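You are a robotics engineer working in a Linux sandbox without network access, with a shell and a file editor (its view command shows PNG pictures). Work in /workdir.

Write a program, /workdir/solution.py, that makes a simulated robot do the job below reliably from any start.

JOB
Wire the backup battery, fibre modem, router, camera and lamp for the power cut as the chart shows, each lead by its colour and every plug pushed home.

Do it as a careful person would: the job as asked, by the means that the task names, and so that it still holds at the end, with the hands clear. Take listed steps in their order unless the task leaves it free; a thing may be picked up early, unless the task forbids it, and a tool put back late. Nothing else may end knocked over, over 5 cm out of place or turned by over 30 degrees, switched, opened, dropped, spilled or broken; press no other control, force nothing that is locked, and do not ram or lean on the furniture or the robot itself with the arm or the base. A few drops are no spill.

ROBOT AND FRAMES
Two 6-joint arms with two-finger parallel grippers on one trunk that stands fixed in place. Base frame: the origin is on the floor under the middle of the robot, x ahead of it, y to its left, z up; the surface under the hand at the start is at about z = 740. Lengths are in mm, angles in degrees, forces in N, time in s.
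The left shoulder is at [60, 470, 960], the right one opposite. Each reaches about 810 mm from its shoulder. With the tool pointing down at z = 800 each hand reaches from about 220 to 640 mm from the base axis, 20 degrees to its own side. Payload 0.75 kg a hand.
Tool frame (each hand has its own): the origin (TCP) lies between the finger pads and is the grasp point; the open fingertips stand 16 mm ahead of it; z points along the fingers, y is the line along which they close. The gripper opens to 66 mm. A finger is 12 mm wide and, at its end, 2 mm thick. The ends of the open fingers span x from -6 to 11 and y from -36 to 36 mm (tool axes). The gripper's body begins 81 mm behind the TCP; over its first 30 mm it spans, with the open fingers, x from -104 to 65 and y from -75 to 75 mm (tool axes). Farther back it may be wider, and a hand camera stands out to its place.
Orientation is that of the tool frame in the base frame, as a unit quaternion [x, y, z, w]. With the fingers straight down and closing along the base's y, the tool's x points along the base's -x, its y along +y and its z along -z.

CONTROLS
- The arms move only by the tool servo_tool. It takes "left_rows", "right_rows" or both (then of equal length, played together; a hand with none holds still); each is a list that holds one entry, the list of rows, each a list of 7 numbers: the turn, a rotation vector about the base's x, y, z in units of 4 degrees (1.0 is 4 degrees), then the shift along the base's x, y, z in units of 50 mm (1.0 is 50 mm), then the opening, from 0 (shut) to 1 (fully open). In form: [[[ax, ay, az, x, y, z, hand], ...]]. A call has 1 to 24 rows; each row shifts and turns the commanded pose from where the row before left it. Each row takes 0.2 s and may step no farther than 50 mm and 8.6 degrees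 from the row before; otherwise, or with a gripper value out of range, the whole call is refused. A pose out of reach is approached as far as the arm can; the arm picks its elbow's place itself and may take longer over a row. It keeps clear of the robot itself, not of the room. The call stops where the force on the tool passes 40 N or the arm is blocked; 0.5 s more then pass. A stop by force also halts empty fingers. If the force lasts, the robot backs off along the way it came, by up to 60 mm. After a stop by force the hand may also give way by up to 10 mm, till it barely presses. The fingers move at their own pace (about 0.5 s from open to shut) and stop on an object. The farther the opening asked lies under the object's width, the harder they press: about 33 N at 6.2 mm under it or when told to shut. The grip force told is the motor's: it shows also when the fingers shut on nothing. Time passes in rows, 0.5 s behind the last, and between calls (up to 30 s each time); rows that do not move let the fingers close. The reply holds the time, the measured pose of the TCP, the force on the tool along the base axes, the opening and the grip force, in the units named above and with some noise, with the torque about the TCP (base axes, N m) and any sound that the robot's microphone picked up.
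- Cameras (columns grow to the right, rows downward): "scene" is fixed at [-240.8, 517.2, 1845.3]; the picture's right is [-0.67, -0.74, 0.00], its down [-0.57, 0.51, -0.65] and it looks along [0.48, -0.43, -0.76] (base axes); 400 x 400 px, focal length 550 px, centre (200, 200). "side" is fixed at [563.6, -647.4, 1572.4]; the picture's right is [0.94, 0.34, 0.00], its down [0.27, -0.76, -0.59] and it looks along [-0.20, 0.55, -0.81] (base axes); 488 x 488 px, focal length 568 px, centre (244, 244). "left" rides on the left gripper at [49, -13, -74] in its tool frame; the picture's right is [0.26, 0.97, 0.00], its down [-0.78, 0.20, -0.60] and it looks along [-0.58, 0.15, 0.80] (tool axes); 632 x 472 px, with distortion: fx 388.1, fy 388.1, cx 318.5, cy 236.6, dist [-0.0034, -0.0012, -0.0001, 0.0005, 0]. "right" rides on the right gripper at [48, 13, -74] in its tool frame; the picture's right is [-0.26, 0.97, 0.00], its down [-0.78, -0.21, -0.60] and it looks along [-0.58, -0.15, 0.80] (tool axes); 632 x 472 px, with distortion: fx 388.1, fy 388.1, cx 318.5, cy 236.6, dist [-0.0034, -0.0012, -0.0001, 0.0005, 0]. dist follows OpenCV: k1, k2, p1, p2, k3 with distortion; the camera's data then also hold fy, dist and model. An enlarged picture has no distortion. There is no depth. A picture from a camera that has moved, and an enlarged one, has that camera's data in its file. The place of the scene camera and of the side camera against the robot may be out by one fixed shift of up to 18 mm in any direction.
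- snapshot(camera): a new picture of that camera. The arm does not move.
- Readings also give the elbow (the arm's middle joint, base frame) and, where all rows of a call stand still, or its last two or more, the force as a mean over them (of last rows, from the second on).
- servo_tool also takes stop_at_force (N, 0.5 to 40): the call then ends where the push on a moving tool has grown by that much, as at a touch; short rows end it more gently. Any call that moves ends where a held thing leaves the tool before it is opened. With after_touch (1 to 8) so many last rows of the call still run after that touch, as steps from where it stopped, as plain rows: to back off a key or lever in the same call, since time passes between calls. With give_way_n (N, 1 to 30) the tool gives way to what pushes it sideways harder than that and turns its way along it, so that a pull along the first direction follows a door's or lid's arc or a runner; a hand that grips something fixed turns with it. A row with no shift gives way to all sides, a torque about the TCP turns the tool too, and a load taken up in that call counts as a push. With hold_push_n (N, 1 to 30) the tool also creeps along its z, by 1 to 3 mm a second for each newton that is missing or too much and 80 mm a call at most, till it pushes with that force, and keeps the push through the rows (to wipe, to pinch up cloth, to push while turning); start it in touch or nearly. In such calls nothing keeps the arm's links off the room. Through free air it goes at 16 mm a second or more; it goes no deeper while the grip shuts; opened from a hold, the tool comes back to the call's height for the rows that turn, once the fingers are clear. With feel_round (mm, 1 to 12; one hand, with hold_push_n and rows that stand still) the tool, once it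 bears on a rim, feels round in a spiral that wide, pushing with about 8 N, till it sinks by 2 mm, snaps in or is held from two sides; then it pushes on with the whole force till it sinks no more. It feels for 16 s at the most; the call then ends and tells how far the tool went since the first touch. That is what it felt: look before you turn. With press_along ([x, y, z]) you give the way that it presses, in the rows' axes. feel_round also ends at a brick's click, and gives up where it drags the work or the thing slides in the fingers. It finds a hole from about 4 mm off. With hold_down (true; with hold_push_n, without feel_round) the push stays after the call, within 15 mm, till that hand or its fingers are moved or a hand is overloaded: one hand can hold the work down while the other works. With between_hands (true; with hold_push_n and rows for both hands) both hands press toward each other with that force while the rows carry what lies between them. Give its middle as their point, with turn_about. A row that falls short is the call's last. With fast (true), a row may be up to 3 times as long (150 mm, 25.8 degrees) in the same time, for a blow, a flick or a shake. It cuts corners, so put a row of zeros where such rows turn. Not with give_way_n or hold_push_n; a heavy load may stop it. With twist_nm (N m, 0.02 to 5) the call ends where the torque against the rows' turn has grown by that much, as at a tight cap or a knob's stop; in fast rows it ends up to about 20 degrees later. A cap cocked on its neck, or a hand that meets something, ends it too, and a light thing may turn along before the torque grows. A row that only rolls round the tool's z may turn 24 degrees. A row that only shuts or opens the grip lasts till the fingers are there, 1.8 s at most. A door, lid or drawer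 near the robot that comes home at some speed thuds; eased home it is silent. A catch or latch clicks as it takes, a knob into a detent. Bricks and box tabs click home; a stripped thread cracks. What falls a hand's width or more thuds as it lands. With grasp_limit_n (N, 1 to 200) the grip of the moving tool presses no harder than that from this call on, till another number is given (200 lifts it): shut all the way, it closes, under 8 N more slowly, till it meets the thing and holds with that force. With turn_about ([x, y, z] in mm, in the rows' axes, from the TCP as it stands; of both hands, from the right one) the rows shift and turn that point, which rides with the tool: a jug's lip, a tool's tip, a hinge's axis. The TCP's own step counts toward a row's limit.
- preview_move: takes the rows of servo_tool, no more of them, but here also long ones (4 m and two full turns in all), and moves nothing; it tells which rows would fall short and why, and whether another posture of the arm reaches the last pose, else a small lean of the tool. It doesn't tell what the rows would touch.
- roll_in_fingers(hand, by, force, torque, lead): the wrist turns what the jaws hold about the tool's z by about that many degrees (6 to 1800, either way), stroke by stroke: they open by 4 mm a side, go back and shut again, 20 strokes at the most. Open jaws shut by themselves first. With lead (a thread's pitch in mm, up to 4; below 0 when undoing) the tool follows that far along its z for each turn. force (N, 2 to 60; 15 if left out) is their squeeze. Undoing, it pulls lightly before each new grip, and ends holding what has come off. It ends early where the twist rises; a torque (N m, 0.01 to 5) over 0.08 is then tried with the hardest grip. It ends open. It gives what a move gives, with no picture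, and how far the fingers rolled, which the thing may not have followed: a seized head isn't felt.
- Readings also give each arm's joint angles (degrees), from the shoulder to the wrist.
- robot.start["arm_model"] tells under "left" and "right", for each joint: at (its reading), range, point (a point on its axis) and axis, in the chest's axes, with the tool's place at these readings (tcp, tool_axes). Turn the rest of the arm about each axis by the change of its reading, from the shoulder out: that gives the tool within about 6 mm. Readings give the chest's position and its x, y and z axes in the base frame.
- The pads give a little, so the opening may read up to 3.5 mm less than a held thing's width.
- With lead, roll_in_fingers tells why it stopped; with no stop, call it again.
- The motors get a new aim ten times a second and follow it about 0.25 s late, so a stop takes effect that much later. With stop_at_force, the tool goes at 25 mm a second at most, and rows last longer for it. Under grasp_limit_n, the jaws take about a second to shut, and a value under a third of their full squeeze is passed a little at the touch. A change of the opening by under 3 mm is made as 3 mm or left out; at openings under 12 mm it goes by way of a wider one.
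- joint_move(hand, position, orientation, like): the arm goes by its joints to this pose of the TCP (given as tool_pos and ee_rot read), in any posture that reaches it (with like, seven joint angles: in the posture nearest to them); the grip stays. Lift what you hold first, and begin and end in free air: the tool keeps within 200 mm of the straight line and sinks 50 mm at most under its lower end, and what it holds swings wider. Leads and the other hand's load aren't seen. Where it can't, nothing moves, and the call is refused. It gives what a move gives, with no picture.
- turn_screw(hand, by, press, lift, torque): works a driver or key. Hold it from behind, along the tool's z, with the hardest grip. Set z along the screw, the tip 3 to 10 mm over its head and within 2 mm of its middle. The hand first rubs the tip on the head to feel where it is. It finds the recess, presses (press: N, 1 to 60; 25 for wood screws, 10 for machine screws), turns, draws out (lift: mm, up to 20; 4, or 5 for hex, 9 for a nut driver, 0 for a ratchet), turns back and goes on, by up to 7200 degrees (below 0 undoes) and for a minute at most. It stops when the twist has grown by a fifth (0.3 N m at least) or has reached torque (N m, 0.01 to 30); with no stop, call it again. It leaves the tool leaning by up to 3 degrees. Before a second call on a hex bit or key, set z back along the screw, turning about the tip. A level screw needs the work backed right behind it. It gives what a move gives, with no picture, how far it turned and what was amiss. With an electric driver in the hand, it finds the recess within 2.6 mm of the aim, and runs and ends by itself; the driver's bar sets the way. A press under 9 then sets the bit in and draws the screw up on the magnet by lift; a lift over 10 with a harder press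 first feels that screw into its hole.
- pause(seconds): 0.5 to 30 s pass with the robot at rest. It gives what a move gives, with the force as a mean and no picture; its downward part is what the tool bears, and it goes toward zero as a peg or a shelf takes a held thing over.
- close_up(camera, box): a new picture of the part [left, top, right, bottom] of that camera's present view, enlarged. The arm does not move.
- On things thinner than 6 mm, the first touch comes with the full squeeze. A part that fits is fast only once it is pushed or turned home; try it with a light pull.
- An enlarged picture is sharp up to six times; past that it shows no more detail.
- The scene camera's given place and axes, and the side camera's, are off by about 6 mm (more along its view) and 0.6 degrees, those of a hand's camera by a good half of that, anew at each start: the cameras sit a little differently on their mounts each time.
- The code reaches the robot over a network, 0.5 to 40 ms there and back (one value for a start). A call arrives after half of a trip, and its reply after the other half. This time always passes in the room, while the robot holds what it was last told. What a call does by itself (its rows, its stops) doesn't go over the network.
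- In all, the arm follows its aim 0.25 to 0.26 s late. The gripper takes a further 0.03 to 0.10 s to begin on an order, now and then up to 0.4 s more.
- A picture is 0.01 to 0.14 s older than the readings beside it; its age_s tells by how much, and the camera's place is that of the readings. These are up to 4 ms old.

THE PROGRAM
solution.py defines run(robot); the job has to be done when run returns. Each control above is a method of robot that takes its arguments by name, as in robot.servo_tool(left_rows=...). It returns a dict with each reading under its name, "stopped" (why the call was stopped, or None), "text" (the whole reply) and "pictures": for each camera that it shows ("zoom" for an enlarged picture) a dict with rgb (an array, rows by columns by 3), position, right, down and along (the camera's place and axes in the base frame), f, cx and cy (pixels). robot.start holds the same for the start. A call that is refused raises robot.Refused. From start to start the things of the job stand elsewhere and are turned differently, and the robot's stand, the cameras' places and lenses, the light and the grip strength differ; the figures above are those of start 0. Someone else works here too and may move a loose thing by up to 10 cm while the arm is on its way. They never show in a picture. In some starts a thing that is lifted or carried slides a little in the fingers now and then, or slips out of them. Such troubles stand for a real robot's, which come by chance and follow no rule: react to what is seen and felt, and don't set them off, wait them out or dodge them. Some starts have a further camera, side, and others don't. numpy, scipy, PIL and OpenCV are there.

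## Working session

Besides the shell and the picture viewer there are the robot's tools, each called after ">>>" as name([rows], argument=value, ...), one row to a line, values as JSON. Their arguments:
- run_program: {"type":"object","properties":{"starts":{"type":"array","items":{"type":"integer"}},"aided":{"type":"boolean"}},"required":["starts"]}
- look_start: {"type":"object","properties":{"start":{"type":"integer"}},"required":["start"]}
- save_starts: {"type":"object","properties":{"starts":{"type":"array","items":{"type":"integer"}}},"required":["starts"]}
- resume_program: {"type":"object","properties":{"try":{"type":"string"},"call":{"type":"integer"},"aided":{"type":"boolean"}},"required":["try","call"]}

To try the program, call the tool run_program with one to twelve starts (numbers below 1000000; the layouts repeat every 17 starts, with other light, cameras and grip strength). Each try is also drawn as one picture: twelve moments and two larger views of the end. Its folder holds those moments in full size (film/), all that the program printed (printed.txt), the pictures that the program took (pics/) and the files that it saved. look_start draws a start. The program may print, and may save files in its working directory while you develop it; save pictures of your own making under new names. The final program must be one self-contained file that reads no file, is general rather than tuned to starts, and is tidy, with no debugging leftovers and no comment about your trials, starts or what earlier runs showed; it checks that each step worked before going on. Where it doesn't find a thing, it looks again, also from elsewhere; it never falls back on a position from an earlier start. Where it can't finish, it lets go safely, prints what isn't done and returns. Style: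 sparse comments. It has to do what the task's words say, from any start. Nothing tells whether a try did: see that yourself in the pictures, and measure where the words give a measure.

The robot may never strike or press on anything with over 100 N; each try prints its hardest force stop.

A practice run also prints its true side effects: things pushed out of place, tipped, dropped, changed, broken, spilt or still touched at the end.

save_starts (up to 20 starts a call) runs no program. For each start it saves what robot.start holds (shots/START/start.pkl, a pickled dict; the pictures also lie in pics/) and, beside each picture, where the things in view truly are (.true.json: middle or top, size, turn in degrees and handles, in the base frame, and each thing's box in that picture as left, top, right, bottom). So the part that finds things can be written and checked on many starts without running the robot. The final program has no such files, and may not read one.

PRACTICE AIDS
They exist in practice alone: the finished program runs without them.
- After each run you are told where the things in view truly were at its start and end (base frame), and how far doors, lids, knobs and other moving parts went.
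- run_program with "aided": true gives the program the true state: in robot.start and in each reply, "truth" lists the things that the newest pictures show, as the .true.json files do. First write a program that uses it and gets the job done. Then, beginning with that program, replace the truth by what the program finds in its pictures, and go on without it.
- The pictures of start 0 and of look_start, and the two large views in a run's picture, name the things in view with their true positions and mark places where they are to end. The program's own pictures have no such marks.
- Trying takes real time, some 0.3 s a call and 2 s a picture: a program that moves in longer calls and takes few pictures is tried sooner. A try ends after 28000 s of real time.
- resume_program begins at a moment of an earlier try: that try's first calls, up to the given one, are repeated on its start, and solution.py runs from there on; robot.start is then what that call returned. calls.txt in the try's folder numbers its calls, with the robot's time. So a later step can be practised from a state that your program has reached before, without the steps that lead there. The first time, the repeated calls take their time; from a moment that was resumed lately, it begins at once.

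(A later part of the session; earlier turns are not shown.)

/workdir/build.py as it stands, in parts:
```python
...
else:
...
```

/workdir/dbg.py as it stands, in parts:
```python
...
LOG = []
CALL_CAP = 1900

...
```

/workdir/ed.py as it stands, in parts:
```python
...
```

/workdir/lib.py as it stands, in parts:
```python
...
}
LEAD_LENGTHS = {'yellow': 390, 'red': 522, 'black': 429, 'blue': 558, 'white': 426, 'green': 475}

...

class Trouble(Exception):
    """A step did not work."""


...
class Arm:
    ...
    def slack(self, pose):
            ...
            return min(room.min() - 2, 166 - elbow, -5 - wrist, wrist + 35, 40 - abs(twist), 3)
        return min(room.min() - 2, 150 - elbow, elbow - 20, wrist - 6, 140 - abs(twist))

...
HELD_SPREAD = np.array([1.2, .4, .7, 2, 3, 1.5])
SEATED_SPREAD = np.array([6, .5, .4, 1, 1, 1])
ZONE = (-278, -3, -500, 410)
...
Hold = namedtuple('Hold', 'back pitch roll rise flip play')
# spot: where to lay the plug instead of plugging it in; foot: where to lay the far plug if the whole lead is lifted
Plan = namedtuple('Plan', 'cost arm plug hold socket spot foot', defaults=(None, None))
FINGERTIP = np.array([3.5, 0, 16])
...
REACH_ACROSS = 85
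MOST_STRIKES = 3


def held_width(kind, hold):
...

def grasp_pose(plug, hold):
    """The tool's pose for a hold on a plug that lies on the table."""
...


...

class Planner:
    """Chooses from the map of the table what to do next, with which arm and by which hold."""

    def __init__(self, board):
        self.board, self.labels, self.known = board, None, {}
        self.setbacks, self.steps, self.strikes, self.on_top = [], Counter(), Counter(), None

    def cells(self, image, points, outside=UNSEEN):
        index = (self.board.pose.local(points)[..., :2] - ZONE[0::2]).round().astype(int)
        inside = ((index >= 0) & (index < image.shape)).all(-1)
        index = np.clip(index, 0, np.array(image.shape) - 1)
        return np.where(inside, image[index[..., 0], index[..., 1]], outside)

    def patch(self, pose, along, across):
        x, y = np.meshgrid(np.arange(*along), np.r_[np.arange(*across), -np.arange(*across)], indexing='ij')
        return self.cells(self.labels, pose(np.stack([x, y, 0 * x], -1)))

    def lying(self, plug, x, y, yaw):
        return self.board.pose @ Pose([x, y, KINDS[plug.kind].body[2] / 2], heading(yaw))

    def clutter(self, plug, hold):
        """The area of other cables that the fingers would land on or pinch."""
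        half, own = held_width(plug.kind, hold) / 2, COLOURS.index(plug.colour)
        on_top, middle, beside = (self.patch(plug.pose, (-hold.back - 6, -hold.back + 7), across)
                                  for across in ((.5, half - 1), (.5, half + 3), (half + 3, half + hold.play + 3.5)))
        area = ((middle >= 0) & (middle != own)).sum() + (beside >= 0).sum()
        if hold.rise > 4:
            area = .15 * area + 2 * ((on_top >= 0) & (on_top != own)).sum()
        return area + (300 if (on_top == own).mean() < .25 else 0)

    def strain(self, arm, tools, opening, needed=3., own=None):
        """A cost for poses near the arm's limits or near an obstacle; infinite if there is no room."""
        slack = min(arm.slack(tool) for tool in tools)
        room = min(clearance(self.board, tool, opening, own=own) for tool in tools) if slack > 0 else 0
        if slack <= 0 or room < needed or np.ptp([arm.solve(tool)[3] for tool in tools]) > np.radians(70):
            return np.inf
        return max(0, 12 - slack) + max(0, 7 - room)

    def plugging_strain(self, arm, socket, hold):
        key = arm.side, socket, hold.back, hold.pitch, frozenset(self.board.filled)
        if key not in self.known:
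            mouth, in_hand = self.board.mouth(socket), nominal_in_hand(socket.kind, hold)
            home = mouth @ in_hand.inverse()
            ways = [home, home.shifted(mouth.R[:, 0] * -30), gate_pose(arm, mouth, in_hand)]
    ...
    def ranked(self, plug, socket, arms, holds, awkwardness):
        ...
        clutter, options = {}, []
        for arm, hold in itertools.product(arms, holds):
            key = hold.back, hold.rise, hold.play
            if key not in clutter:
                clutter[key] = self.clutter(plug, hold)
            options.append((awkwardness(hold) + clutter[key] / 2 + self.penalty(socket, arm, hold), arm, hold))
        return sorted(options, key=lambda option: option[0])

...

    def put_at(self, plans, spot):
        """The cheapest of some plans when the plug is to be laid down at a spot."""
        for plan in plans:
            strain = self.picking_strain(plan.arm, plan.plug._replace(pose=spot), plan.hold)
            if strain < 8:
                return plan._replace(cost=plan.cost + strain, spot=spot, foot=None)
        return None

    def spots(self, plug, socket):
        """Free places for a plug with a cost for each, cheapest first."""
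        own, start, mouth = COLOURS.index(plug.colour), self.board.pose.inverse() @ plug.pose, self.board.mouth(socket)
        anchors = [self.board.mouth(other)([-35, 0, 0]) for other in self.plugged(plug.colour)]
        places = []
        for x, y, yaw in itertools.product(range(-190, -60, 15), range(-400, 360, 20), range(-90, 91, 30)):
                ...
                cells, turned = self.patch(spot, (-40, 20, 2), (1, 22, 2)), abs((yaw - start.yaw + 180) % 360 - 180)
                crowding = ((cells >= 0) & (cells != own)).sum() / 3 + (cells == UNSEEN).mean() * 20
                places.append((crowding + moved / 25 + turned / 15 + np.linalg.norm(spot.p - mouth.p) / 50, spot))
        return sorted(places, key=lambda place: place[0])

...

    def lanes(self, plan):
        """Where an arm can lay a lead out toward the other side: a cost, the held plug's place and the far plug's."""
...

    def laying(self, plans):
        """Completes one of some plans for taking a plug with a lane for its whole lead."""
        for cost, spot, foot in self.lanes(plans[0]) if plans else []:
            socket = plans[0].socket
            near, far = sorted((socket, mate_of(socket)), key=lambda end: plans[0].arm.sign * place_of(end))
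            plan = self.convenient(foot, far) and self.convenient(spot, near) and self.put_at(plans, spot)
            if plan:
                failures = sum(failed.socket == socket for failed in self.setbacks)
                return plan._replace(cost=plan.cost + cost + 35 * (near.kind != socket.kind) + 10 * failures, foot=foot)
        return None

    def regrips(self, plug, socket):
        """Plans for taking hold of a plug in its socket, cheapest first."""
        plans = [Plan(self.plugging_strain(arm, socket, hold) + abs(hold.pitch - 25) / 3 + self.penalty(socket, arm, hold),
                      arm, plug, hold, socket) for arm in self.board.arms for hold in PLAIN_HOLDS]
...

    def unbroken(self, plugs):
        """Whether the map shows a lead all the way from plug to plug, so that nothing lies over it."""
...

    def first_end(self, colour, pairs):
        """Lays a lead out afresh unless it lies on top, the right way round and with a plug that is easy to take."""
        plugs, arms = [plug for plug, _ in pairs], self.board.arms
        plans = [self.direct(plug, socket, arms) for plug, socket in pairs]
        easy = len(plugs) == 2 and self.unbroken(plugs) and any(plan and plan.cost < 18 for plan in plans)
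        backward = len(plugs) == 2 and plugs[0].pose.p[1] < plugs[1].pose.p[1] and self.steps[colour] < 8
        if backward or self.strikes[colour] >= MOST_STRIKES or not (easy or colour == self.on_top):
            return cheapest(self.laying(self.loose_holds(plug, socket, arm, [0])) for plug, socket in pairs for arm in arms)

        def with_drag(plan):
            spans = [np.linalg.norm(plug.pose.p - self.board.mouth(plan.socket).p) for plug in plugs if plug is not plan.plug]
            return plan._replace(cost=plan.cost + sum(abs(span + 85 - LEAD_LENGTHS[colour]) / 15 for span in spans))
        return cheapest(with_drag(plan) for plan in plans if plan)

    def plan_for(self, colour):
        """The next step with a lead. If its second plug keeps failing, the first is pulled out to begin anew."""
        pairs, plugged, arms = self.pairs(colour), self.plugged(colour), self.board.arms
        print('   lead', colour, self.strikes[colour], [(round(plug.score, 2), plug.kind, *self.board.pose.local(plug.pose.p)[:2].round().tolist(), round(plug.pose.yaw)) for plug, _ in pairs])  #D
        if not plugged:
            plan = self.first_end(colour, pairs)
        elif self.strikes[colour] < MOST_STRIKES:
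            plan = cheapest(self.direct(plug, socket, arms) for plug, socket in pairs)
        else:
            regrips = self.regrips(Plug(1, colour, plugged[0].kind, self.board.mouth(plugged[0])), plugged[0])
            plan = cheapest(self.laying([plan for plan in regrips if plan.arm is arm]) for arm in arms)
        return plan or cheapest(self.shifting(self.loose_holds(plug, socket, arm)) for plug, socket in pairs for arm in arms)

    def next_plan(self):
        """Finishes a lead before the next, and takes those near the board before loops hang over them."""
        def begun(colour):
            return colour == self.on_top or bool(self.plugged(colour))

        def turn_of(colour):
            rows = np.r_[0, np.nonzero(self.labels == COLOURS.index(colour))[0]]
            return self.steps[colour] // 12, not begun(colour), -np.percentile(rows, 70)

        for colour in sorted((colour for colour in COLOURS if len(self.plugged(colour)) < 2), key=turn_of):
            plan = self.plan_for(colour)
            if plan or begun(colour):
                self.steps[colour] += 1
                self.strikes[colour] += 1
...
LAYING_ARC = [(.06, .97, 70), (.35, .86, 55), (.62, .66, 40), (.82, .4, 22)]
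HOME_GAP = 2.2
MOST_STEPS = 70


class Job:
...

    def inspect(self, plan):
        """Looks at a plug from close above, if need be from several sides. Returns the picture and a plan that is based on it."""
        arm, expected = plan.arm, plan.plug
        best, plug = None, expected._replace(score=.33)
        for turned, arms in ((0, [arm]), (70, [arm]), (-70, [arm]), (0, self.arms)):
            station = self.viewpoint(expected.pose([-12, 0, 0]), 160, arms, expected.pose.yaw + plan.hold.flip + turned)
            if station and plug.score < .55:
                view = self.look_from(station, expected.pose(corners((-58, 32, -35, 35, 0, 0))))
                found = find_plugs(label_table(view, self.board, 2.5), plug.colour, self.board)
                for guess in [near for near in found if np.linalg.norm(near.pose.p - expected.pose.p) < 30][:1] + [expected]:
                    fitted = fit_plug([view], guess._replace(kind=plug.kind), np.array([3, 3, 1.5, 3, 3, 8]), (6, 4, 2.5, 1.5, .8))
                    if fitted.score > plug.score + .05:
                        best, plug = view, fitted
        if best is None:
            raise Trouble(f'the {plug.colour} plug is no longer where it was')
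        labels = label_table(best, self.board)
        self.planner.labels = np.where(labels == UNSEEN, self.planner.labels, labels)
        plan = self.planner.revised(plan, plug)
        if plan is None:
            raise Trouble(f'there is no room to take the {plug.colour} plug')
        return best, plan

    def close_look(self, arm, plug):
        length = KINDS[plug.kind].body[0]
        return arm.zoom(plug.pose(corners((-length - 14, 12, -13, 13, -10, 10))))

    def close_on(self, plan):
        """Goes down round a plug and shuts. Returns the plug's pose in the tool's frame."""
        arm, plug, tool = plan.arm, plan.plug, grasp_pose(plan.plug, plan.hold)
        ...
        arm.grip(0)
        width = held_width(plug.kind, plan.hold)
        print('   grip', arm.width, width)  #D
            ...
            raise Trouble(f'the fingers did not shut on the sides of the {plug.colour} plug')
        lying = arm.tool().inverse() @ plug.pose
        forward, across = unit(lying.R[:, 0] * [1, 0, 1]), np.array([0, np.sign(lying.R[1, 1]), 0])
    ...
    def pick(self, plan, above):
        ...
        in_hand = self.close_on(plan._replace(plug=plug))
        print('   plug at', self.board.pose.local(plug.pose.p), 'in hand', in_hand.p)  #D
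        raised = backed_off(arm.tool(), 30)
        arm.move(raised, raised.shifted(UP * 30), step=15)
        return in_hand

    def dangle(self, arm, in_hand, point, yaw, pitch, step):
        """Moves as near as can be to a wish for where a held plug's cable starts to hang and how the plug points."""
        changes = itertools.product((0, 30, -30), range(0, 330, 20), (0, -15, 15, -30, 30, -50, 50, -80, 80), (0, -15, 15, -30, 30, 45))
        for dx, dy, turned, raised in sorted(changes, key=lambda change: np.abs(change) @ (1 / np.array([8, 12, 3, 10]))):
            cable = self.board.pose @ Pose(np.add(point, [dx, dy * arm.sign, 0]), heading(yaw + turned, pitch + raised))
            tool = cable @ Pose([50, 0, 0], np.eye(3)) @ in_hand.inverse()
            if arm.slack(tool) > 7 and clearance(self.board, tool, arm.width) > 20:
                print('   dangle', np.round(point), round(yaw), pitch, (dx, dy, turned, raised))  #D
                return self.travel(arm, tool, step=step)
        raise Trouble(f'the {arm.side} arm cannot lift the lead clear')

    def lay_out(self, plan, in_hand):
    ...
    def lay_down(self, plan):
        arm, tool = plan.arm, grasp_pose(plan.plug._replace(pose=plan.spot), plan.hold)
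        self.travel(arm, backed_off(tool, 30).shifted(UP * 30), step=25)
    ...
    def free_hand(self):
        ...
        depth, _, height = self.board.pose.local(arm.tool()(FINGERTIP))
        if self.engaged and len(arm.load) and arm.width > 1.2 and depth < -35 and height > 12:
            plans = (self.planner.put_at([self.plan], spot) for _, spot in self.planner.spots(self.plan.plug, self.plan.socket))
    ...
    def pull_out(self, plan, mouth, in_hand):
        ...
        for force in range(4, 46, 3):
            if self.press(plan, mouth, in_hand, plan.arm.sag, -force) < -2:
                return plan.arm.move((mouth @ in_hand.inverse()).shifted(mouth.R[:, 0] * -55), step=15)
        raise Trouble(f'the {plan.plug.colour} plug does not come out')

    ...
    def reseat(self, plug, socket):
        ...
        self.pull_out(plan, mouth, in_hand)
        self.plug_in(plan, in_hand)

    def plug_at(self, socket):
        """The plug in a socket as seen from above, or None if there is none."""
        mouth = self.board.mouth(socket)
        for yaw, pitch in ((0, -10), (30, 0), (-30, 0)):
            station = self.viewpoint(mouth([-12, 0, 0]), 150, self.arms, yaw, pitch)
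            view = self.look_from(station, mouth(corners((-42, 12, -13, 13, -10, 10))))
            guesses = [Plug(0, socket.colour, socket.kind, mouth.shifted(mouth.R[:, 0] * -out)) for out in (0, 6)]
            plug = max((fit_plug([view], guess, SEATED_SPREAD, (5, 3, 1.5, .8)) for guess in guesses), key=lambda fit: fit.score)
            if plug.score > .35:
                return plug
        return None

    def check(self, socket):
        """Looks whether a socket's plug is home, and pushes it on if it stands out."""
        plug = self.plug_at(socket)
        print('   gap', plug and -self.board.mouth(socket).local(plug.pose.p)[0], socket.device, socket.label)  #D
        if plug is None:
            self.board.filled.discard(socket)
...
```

```bash
cd /workdir && python3 - <<'EOF'
from ed import *
sub(A,"""LEAD_LENGTHS =""","""ON_EDGE = ' on edge'
KINDS.update({name + ON_EDGE: kind._replace(body=np.take(kind.body, [0, 2, 1]), tip=np.take(kind.tip, [0, 2, 1]))
              for name, kind in KINDS.items() if not kind.round})
LEAD_LENGTHS =""")
sub(A,"""class Trouble(""","""def ways_to_lie(kind):
    flat = kind.removesuffix(ON_EDGE)
    return [name for name in (flat, flat + ON_EDGE) if name in KINDS]


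class Trouble(""")
sub(B,"150 - elbow, elbow - 20","158 - elbow, elbow - 20")

sub(F,"""# spot: where to lay the plug instead of plugging it in; foot: where to lay the far plug if the whole lead is lifted
Plan = namedtuple('Plan', 'cost arm plug hold socket spot foot', defaults=(None, None))""",
"""# spot: where to lay the plug instead of plugging it in; foot: where to lay the far plug if the whole lead is lifted;
# release: the hold at the spot, which is rolled over if the plug stood on edge
Plan = namedtuple('Plan', 'cost arm plug hold socket spot foot release', defaults=(None,) * 3)""")
sub(F,"""def grasp_pose(""","""def meets(kind, hold):
    \"\"\"Whether the higher of two slanted fingers still meets the plug as they shut.\"\"\"
    height, width = KINDS[kind].body[2], held_width(kind, hold)
    return hold.rise + (width + hold.play) * abs(np.sin(np.radians(hold.roll))) < min(height, (height + width) / 2, 10) - 2.5


def grasp_pose(""")
cut(F,"    def __init__(self, board):","    def lying(",'''    def __init__(self, board):
        self.board, self.known = board, {}
        self.labels = self.loop_distance = self.crowding = self.on_top = None
        self.setbacks, self.steps, self.strikes = [], Counter(), Counter()

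    def study(self, colour):
        """Works out how far each cell is from the loops of the other plugged leads, and how crowded it is."""
        others = (self.labels >= 0) & (self.labels != COLOURS.index(colour))
        loops = others & np.isin(self.labels, [COLOURS.index(socket.colour) for socket in self.board.filled])
        loops &= pieces(cv2.dilate(loops.astype(np.uint8), disc(3)), 600) > 0
        self.loop_distance = np.minimum(cv2.distanceTransform((~loops).astype(np.uint8), cv2.DIST_L2, 3), 40)
        self.crowding = sum(100 * cv2.blur(others.astype(np.float32), size) for size in ((49, 35), (97, 67)))
        self.crowding += 40 - self.loop_distance

    def cells(self, image, points, outside=UNSEEN):
        index = (self.board.pose.local(points)[..., :2] - ZONE[0::2]).round().astype(int)
        inside = ((index >= 0) & (index < image.shape)).all(-1)
        index = np.clip(index, 0, np.array(image.shape) - 1)
        return np.where(inside, image[index[..., 0], index[..., 1]], outside)

    def patch(self, pose, along, across):
        return self.cells(self.labels, strip(pose, along, across))

    def near_loop(self, pose, along, half_width):
        return self.cells(self.loop_distance, strip(pose, along, (.5, half_width)), 40).min() < 3

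    def covered(self, plug, hold):
        """Whether a loop lies on the part of a plug that would stand out ahead of the fingers."""
        kind = KINDS[plug.kind]
        return self.near_loop(plug.pose, (-hold.back, kind.tip[0]), kind.body[1] / 2)

    def pieces_of(self, colour):
        return pieces((self.labels == COLOURS.index(colour)) | (self.labels == SHADED) & (colour == 'black'), 40)

    def unbroken(self, plugs):
        """Whether the map shows a lead all the way from plug to plug, so that nothing lies over it."""
        first, second = self.cells(self.pieces_of(plugs[0].colour), [plug.pose([-12, 0, 0]) for plug in plugs])
        return first == second > 0

    def trapped(self, plug):
        """Whether a plug has slid under a loop, which then cuts its lead in two on the map."""
        parts = self.pieces_of(plug.colour)
        own = parts == max(1, np.median(self.cells(parts, strip(plug.pose, (-20, 0), (.5, 4)))))
        ends = [cv2.dilate(part.astype(np.uint8), disc(5)) > 0 for part in (own, (parts > 0) & ~own)]
        cuts = ends[0] & ends[1] & (self.loop_distance == 0)
        return self.cells(cuts, strip(plug.pose, (-110, -8), (.5, 50)), False).any()

    def outlook(self, pose, first):
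        """A cost for where a plug is dragged or pushed to when the other end of its lead goes into a socket."""
        drag = np.linalg.norm(pose.p - self.board.mouth(first).p) + 55 - LEAD_LENGTHS[first.colour]
        rest = -drag if drag > 0 else min(-drag / 4, 30)
        along = np.r_[rest - np.array([40, 15, -10]), np.linspace(0, rest, 4) - 12]
        costs = self.cells(self.crowding, pose(np.outer(along, [1, 0, 0])), 50)
        return costs[:3].mean() + costs[3:].mean() / 3 + abs(rest) / 20

''')
sub(F,"""class Planner:""","""def strip(pose, along, across):
    \"\"\"Points on both sides of a pose's x axis, 1 mm apart unless the ranges give a step.\"\"\"
    x, y = np.meshgrid(np.arange(*along), np.r_[np.arange(*across), -np.arange(*across)], indexing='ij')
    return pose(np.stack([x, y, 0 * x], -1))


def pieces(mask, least_area):
    _, numbers, stats, _ = cv2.connectedComponentsWithStats(mask.astype(np.uint8))
    return numbers * (stats[numbers, cv2.CC_STAT_AREA] >= least_area)


class Planner:""")
sub(F,'''        """The area of other cables that the fingers would land on or pinch."""''','''        """A cost for the other cables that the fingers would land on or pinch; loops count most."""''')
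sub(F,"""        return area + (300 if (on_top == own).mean() < .25 else 0)""","""        caught = self.near_loop(plug.pose, (-hold.back - 8, -hold.back + 9), half + hold.play + 3)
        return area / 2 + CAUGHT * caught + 20 * self.covered(plug, hold) + 150 * ((on_top == own).mean() < .25)""")
sub(F,"MOST_STRIKES = 3\n","MOST_STRIKES = 3\nCAUGHT = 80\n")
sub(F,"""        for arm, hold in itertools.product(arms, holds):
            key""","""        for arm, hold in itertools.product(arms, [hold for hold in holds if meets(plug.kind, hold)]):
            key""")
sub(F,"clutter[key] / 2 +","clutter[key] +")
cut(F,"    def put_at(","    def spots(",'''    def put_at(self, plans, spot):
        """The cheapest of some plans when the plug is to be laid down at a spot."""
        for plan in plans:
            releases, way = [plan.hold], (-1) ** self.steps[plan.plug.colour]
            if plan.plug.kind.endswith(ON_EDGE):
                releases = [plan.hold._replace(roll=way * roll, rise=3 + abs(plan.hold.pitch) / 3) for roll in (50, -50)]
            for release in releases:
                strain = self.picking_strain(plan.arm, plan.plug._replace(pose=spot), release)
                if strain < 8:
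                    return plan._replace(cost=plan.cost + strain, spot=spot, foot=None, release=release)
        return None

''')
sub(F,"""                crowding = ((cells >= 0) & (cells != own)).sum() / 3 + (cells == UNSEEN).mean() * 20
""","""                crowding = ((cells >= 0) & (cells != own)).sum() / 3 + (cells == UNSEEN).mean() * 20
                crowding += self.cells(self.crowding, spot([-12, 0, 0]), 50) / 2
""")
cut(F,"    def lanes(","    def laying(",'''    def lanes(self, plan, near, far):
        """Where an arm can lay a lead out toward the other side: a cost, the held plug's place and the far plug's."""
        span, way = LEAD_LENGTHS[plan.plug.colour], -plan.arm.sign
        last, lanes = way * REACH_ACROSS - self.board.pose.p[1], []
        for x, y, slant in itertools.product(range(-200, -109, 10), range(-420, 361, 20), range(-60, 61, 20)):
            slack = max(0, way * (y - last) + span)
            end = np.array([x + slant + .5 * slack, y + way * (span - slack)])
            if slack < 240 and -220 <= end[0] <= -100 and -420 < end[1] < 360:
                spot = self.lying(plan.plug, *end, way * (90 - min(slack / 2, 70)))
                foot = self.lying(plan.plug, x, y, -90 * way)
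                at_spot, at_foot = self.cells(self.crowding, [spot([-12, 0, 0]), foot([-20, 0, 0])], 50)
                cost = min(at_spot + self.outlook(foot, near), at_foot + self.outlook(spot, far)) + (at_spot + at_foot) / 4
                lanes.append((cost + slack / 4 + (abs(x + 160) + abs(end[0] + 160)) / 30, spot, foot))
        return sorted(lanes, key=lambda lane: lane[0])

''')
cut(F,"    def laying(","    def regrips(",'''    def laying(self, plans):
        """Completes one of some plans for taking a plug with a lane for its whole lead."""
        if not plans:
            return None
        socket = plans[0].socket
        near, far = sorted((socket, mate_of(socket)), key=lambda end: plans[0].arm.sign * place_of(end))
        extra = 45 * (near.kind != socket.kind) + 10 * sum(failed.socket == socket for failed in self.setbacks)
        for cost, spot, foot in self.lanes(plans[0], near, far):
            plan = self.convenient(foot, far) and self.convenient(spot, near) and self.put_at(plans, spot)
            if plan:
                return plan._replace(cost=plan.cost + cost + extra, foot=foot)
        return None

''')
i=open(F).read().rindex("    def unbroken(")
t=open(F).read()[:i]+'''    def first_end(self, colour, pairs):
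        """Lays a lead out afresh unless it lies on top, the right way round and so that both ends will be easy to take."""
        plugs, arms = [plug for plug, _ in pairs], self.board.arms
        plans = filter(None, (self.direct(plug, socket, arms) for plug, socket in pairs))
        plan = cheapest(plan._replace(cost=plan.cost + sum(self.outlook(plug.pose, plan.socket) for plug in plugs
                                                           if plug is not plan.plug)) for plan in plans)
        easy = len(plugs) == 2 and plan and plan.cost < 40 and self.unbroken(plugs)
        backward = len(plugs) == 2 and plugs[0].pose.p[1] < plugs[1].pose.p[1] and self.steps[colour] < 8
        if backward or self.strikes[colour] >= MOST_STRIKES or not (easy or colour == self.on_top):
            return cheapest(self.laying(self.loose_holds(plug, socket, arm, [0])) for plug, socket in pairs for arm in arms)
        return plan

    def second_end(self, colour, pairs, first):
        """Takes a lead's second plug to its socket or to a better place. If it is caught, the lead is begun anew."""
        arms = self.board.arms
        if colour == self.on_top and self.strikes[colour] < MOST_STRIKES:
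            if not pairs:
                return None
            plug, socket = pairs[0]
            plan = self.direct(plug, socket, arms) or cheapest(self.shifting(self.loose_holds(plug, socket, arm)) for arm in arms)
            if plan and plan.cost < CAUGHT and not self.trapped(plug):
                return plan
        regrips = self.regrips(Plug(1, colour, first.kind, self.board.mouth(first)), first)
        return cheapest(self.laying([plan for plan in regrips if plan.arm is arm]) for arm in arms)

    def plan_for(self, colour):
        self.study(colour)
        pairs, plugged = self.pairs(colour), self.plugged(colour)
        print('   lead', colour, self.strikes[colour], [(round(plug.score, 2), plug.kind, *self.board.pose.local(plug.pose.p)[:2].round().tolist(), round(plug.pose.yaw)) for plug, _ in pairs])  #D
        if plugged:
            return self.second_end(colour, pairs, plugged[0])
        return self.first_end(colour, pairs) or cheapest(self.shifting(self.loose_holds(plug, socket, arm))
                                                         for plug, socket in pairs for arm in self.board.arms)

    def next_plan(self):
        """Finishes a lead before the next, and takes those near the board before loops hang over them."""
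        def begun(colour):
            return colour == self.on_top or bool(self.plugged(colour))

        def turn_of(colour):
            rows = np.r_[0, np.nonzero(self.labels == COLOURS.index(colour))[0]]
            return self.steps[colour] // 12, colour != self.on_top, not begun(colour), -np.percentile(rows, 70)

        for colour in sorted((colour for colour in COLOURS if len(self.plugged(colour)) < 2), key=turn_of):
            plan = self.plan_for(colour)
            if plan or begun(colour):
                self.steps[colour] += 1
                self.strikes[colour] += 1
                self.on_top = colour if colour == self.on_top else None
                return plan
        return None

    def revised(self, plan, plug):
        """A plan of the same sort for a plug that has been seen from close by."""
        self.study(plug.colour)
        arm, socket = plan.arm, plan.socket if plug.kind.startswith(plan.socket.kind) else mate_of(plan.socket)
        flat = plug.kind == socket.kind
        if flat and (plan.foot or socket != plan.socket):
            return self.laying(self.loose_holds(plug, socket, arm, [0]))
        ready = flat and (plan.spot is None or plug.colour == self.on_top)
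        plan = ready and self.direct(plug, socket, [arm], 42) or self.shifting(self.loose_holds(plug, socket, arm))
        return None if plan and plan.cost >= CAUGHT and self.plugged(plug.colour) else plan
'''
open(F,'w').write(t)

cut(G,"    def inspect(","    def close_look(",'''    def inspect(self, plan):
        """Looks at a plug from close above, if need be from several sides. Returns the picture and a plan based on it."""
        arm, expected = plan.arm, plan.plug
        best, plug = None, expected._replace(score=.33)
        free = [socket for socket in (plan.socket, mate_of(plan.socket)) if socket not in self.board.filled]
        kinds = dict.fromkeys(kind for socket in free for kind in ways_to_lie(socket.kind))
        for turned, arms in ((0, [arm]), (70, [arm]), (-70, [arm]), (0, self.arms)):
            station = self.viewpoint(expected.pose([-12, 0, 0]), 160, arms, expected.pose.yaw + plan.hold.flip + turned)
            if station and plug.score < .55:
                view = self.look_from(station, expected.pose(corners((-58, 32, -35, 35, 0, 0))))
                found = find_plugs(label_table(view, self.board, 2.5), plug.colour, self.board)
                guesses = [near for near in found if np.linalg.norm(near.pose.p - expected.pose.p) < 30][:1] + [expected]
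                for kind, guess in itertools.product(kinds, guesses):
                    if plug.score < .8:
                        raised = guess.pose.shifted(UP * (KINDS[kind].body[2] - KINDS[guess.kind].body[2]) / 2)
                        fitted = fit_plug([view], guess._replace(kind=kind, pose=raised), LYING_SPREAD, (6, 4, 2.5, 1.5, .8))
                        if fitted.score > plug.score + (.05 if kind == plug.kind else .12):
                            best, plug = view, fitted
        if best is None:
            raise Trouble(f'the {plug.colour} plug is no longer where it was')
        labels = label_table(best, self.board)
        self.planner.labels = np.where(labels == UNSEEN, self.planner.labels, labels)
        plan = self.planner.revised(plan, plug)
        if plan is None:
            raise Trouble(f'there is no room to take the {plug.colour} plug')
        return best, plan

''')
sub(E,"SEATED_SPREAD = np.array([6, .5, .4, 1, 1, 1])","LYING_SPREAD = np.array([3, 3, 1.5, 3, 3, 8])\nSEATED_SPREAD = np.array([6, .8, .5, 1, 2, 3])")
cut(G,"        width = held_width(plug.kind, plan.hold)","        lying = arm.tool()",'''        widths = [held_width(kind, plan.hold) for kind in ways_to_lie(plug.kind)]
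        print('   grip', arm.width, widths)  #D
        if not any(max(width - 3.6, 1.2) < arm.width < width + 1.5 for width in widths):
            raise Trouble(f'the fingers did not shut on the sides of the {plug.colour} plug')
''')
cut(G,"        print('   plug at'","    def dangle(",'''        print('   plug at', self.board.pose.local(plug.pose.p), 'in hand', in_hand.p)  #D
        felt = min([plug.kind] + ways_to_lie(plug.kind), key=lambda kind: abs(held_width(kind, hold) - PADS_GIVE - arm.width))
        if felt != plug.kind:
            self.plan = self.planner.shifting([plan._replace(plug=plug._replace(kind=felt))])
            print('   FELT', felt)  #D
            if self.plan is None:
                raise Trouble(f'there is no room to turn the {plug.colour} plug over')
        drawn = arm.tool().shifted(UP * 2 - heading(plug.pose.yaw)[:, 0] * (hold.back + 20))
        if self.planner.covered(plug, hold) and arm.slack(drawn) > 0 and clearance(self.board, drawn, arm.width) > 2:
            print('   DRAWN')  #D
            arm.move(drawn, step=10)
        raised = backed_off(arm.tool(), 30)
        arm.move(raised, raised.shifted(UP * 30), step=15)
        return in_hand

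''')
sub(G,"HOME_GAP = 2.2\n","HOME_GAP = 2.2\nPADS_GIVE = 1.2\n")
sub(G,"grasp_pose(plan.plug._replace(pose=plan.spot), plan.hold)","grasp_pose(plan.plug._replace(pose=plan.spot), plan.release)")
sub(G,"if self.engaged and len(arm.load) and arm.width > 1.2","if self.plan and len(arm.load) and arm.width > 1.2")
sub(G,"""            if self.press(plan, mouth, in_hand, plan.arm.sag, -force) < -2:
""","""            if self.press(plan, mouth, in_hand, plan.arm.sag, -force) < -2:
                plan.arm.heard_pop = False
""")
cut(G,"    def plug_at(","    def check(",'''    def plug_at(self, socket):
        """The plug in a socket as seen from above, or None if there is none."""
        mouth, shares = self.board.mouth(socket), []
        guesses = [Plug(0, socket.colour, socket.kind, mouth.varied(np.r_[-out, -yaw / 9, 0, 0, 0, yaw]))
                   for out, yaw in ((0, 0), (6, 0), (0, 12), (0, -12))]
        top = strip(mouth.shifted(UP * KINDS[socket.kind].body[2] / 3), (-12, -2), (.5, 3))
        for yaw, pitch in ((0, -10), (30, 0), (-30, 0)):
            station = self.viewpoint(mouth([-12, 0, 0]), 150, self.arms, yaw, pitch)
            view = self.look_from(station, mouth(corners((-42, 12, -16, 16, -10, 10))))
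            plug = guesses[0]
            for guess in guesses:
                if plug.score < .7:
                    plug = max(plug, fit_plug([view], guess, SEATED_SPREAD, (5, 3, 1.5, .8)), key=lambda fit: fit.score)
            if plug.score > .35:
                return plug
            shares.append((colourfulness(view.sample(view.rgb, top), socket.colour, view.wood) > 0).mean())
            print('   share', shares[-1])  #D
        return guesses[0] if np.median(shares) > .7 else None

''')
sub(G,"plug and -self.board.mouth(socket).local(plug.pose.p)[0], socket.device, socket.label)","plug and -self.board.mouth(socket).local(plug.pose.p)[0], socket.device, socket.label, plug and round(plug.pose.yaw - self.board.pose.yaw))")
sub(G,"""            self.plug_in(plan, in_hand)
            self.planner.strikes[colour] = 0""","""            self.planner.on_top = colour
            self.plug_in(plan, in_hand)
            self.planner.strikes[colour] = 0""")
sub(G,"""                self.unchecked, self.touched = SOCKETS[::self.active.sign], False
""","""                self.unchecked = [socket for socket in SOCKETS[::self.active.sign] if socket in self.board.filled | {*self.unchecked}]
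                self.touched = False
""")
sub('dbg.py','CALL_CAP = 1900','CALL_CAP = 2400')
EOF
python3 --version; ./build.py lib; cat > t39.py <<'EOF'
from off import *
import glob,io,contextlib
# t39.py run:call,... plan at checkpoints
class R:
    start=None; calls=0
for a in sys.argv[1:]:
    run,calls=a.split(':')
    for c in calls.split(','):
        job,_=restore(R(),run,int(c)); pl=job.planner; B=job.board.pose
        half=[c for c in COLOURS if len(pl.plugged(c))==1]; pl.on_top=half[0] if half else pl.on_top
        buf=io.StringIO(); t=time.time()
        with contextlib.redirect_stdout(buf): plan=pl.next_plan()
        s=f'{run[-2:]}:{c} t{time.time()-t:.0f} '
        if plan:
            s+=f'{plan.plug.colour} c{plan.cost:.0f} {plan.arm.side[0]} {plan.socket.device[:3]} '+','.join(map(str,plan.hold))+(' UNPLUG' if plan.socket in job.board.filled else ' COVERED' if pl.covered(plan.plug,plan.hold) else '')
            if plan.spot: s+=f' spot {B.local(plan.spot.p)[:2].round()} {plan.spot.yaw:.0f}'
            if plan.foot: s+=f' foot {B.local(plan.foot.p)[:2].round()}'
        print(s)
EOF
python3 t39.py 025_start34:82,366,414,626,681 025_start45:95,172,619,665,730,1656 025_start36:660,1187 025_start47:83,1102
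```

```text
Python 3.13.15
34:82 t0 yellow c33 l FIB 12,25,0,0.7,0,6
34:366 t0 black c10 r BAC 12,10,0,0.7,0,6 spot [-130.  109.] 90 foot [-130. -320.]
34:414 t0 black c11 r BAC 16,25,0,0.7,0,3
34:626 t0 black c29 r BAC 12,25,0,0.7,0,6
34:681 t0 black c35 l ROU 12,25,0,0.7,0,6 UNPLUG spot [-137.  -42.] -76 foot [-190.  360.]
45:95 t3 white c56 r BAC 5,10,-15,0.7,0,3 spot [-110.  146.] 90 foot [-110. -280.]
45:172 t2 white c34 r BAC 18,30,0,0.7,0,6 spot [-170.    6.] 90 foot [-130. -420.]
45:619 t6 red c41 r BAC 30,10,0,0.3,0,6 spot [-170.  202.] 90 foot [-110. -320.]
45:665 t0 red c32 r BAC 12,25,0,0.7,0,6
45:730 t2 red c99 l FIB 12,25,0,0.7,0,6 UNPLUG spot [-110.   58.] -20 foot [-160.  360.]
45:1656 t2 white c60 r BAC 12,25,0,0.7,0,6 UNPLUG spot [-130.  186.] 90 foot [-110. -240.]
36:660 t1 blue c83 l ROU 12,10,0,0.7,0,3 spot [-181.  -40.] -20 foot [-200.  360.]
36:1187 t0 black c74 l ROU 30,10,0,0.3,0,6 COVERED spot [-206.  -40.] -76 foot [-200.  360.]
47:83 t4 white c15 r BAC 30,10,-15,0.3,0,6 spot [-170.  126.] 90 foot [-110. -300.]
47:1102 t2 green c25 r BAC 12,10,0,0.7,0,6 COVERED spot [-100.   55.] 90 foot [-160. -420.]
```

```bash
cd /workdir && ls && wc -l src/*.py && cat build.py && cat exp/full.py exp/at.py exp/flip.py
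```

```text
an1.py
an2.py
an3.py
an4.py
an5.py
ba.py
ba2.py
board1.pkl
board1.py
board2.py
build.py
cal1.py
cal_s0.pkl
dbg.py
ed.py
exp
fv.py
gauge.pkl
gf.py
gp.py
gv.py
ins.pkl
kin.py
lg.py
lib.py
m.py
mkcal.py
montage.py
montage2.py
mp.py
off.py
ov.py
pics
pl.py
pv.py
runs
shots
sight.pkl
sm.py
solution.py
src
src_old1
src_old2
src_old3
src_old4
start0
t1.py
t10.py
t11.py
t12.py
t13.py
t14.py
t15.py
t16.py
t17.py
t2.py
t20.py
t21.py
t22.py
t23.py
t24.py
t25.py
t26.py
t27.py
t28.py
t3.py
t30.py
t31.py
t32.py
t33.py
t34.py
t35.py
t36.py
t37.py
t38.py
t39.py
t4.py
t5.py
t6.py
t7.py
t8.py
t9.py
tr.py
v
  134 src/a_base.py
  278 src/b_arm.py
  146 src/c_board.py
   57 src/d_space.py
  200 src/e_table.py
  365 src/f_plan.py
  477 src/g_job.py
 1657 total
#!/usr/bin/env python3
# build.py final | dev [extra files]
import sys,glob,re
mode=sys.argv[1]
text=''.join(open(f).read() for f in sorted(glob.glob('/workdir/src/*.py')))
if mode=='final':
    text=''.join(l for l in text.splitlines(True) if not l.rstrip().endswith('#D'))
else:
    text+='\n\n'+open('/workdir/dbg.py').read()
    for f in sys.argv[2:]: text+='\n\n'+open(f).read()
open('/workdir/lib.py' if mode=='lib' else '/workdir/solution.py','w').write(text)
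plain_run = run


def run(robot):
    import traceback
    robot = Recorder(robot); t = time.time()
    sys.stdout = open('dbg.txt', 'w', buffering=1)
    try:
        plain_run(robot)
    except Exception:
        print(traceback.format_exc())
    finally:
        print('time', time.time() - t, robot.calls); robot.save(); sys.stdout.flush()


plain_calibrate = Job.calibrate


def calibrate_and_chart(job, arm):
    plain_calibrate(job, arm)
    if arm.side == 'left':
        job.travel(arm, Pose([300, 130, 930], hand_axes(-10, 25)))
        cv2.imwrite('chart.png', arm.zoom(job.board.pose([[150, -150, 130], [150, 150, 330], [150, 150, 130], [150, -150, 330]])).rgb[..., ::-1])


Job.calibrate = calibrate_and_chart
RUN, CALL = '021_start28', 86
def run(robot):
    import traceback
    robot = Recorder(robot); sys.stdout = open('dbg.txt', 'w', buffering=1)
    try:
        job, _ = restore(robot, RUN, CALL); arm = job.arms[1]; socket = SOCKETS[-1]; mouth = job.board.mouth(socket)
        for a in job.arms: a.heard_snap = a.stopped = False
        def st(tag, goal): print(tag, robot.calls, np.degrees(arm.q).round(), 'c-q', np.degrees(arm.command - arm.q), 'err', goal.local(arm.tool().p), np.degrees(turn_between(goal.R, arm.tool().R)), arm.force)
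        job.use(arm)
        for pitch, y, yaw in ((35, -250, -80), (40, -380, 60), (30, -100, 0)):
            ih = nominal_in_hand(socket.kind, Hold(12, pitch, 0, .7, 0, 6)); home = mouth @ ih.inverse()
            arm.opening = 12
            start = job.board.pose @ Pose([-140, y, 100], hand_axes(yaw, pitch)); print('slack', arm.slack(start), arm.slack(home), arm.slack(gate_pose(arm, mouth, ih)))
            try:
                job.travel(arm, start); st('start', start); arm.stopped = True; arm.resync(); st('resynced', start)
                g = gate_pose(arm, mouth, ih); job.travel(arm, g, step=25); st('gate', g)
                arm.look()
                plan = Plan(0, arm, None, None, socket)
                job.approach(plan, mouth.shifted(mouth.R[:, 0] * -4), ih); st('mouth', home)
                arm.move(home.shifted(mouth.R[:, 0] * -2)); st('home', home)
                for cam, in (('side',), ('scene',)):
                    if cam in robot.start['pictures']:
                        p = robot.start['pictures'][cam]; v = mouth([30, 0, 110]) - p['position']; u = np.array([v @ p['right'], v @ p['down']]) / (v @ p['along']) * p['f'] + [p['cx'], p['cy']]
                        robot.close_up(camera=cam, box=np.r_[u - 45, u + 45].round().tolist())
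                arm.move(home.shifted(mouth.R[:, 0] * -55), step=15)
            except (Trouble, robot.Refused) as t: print('TROUBLE', t)
        job.park(arm); st('park', arm.tool())
    except Exception: print(traceback.format_exc())
    finally: robot.save(); sys.stdout.flush()
```

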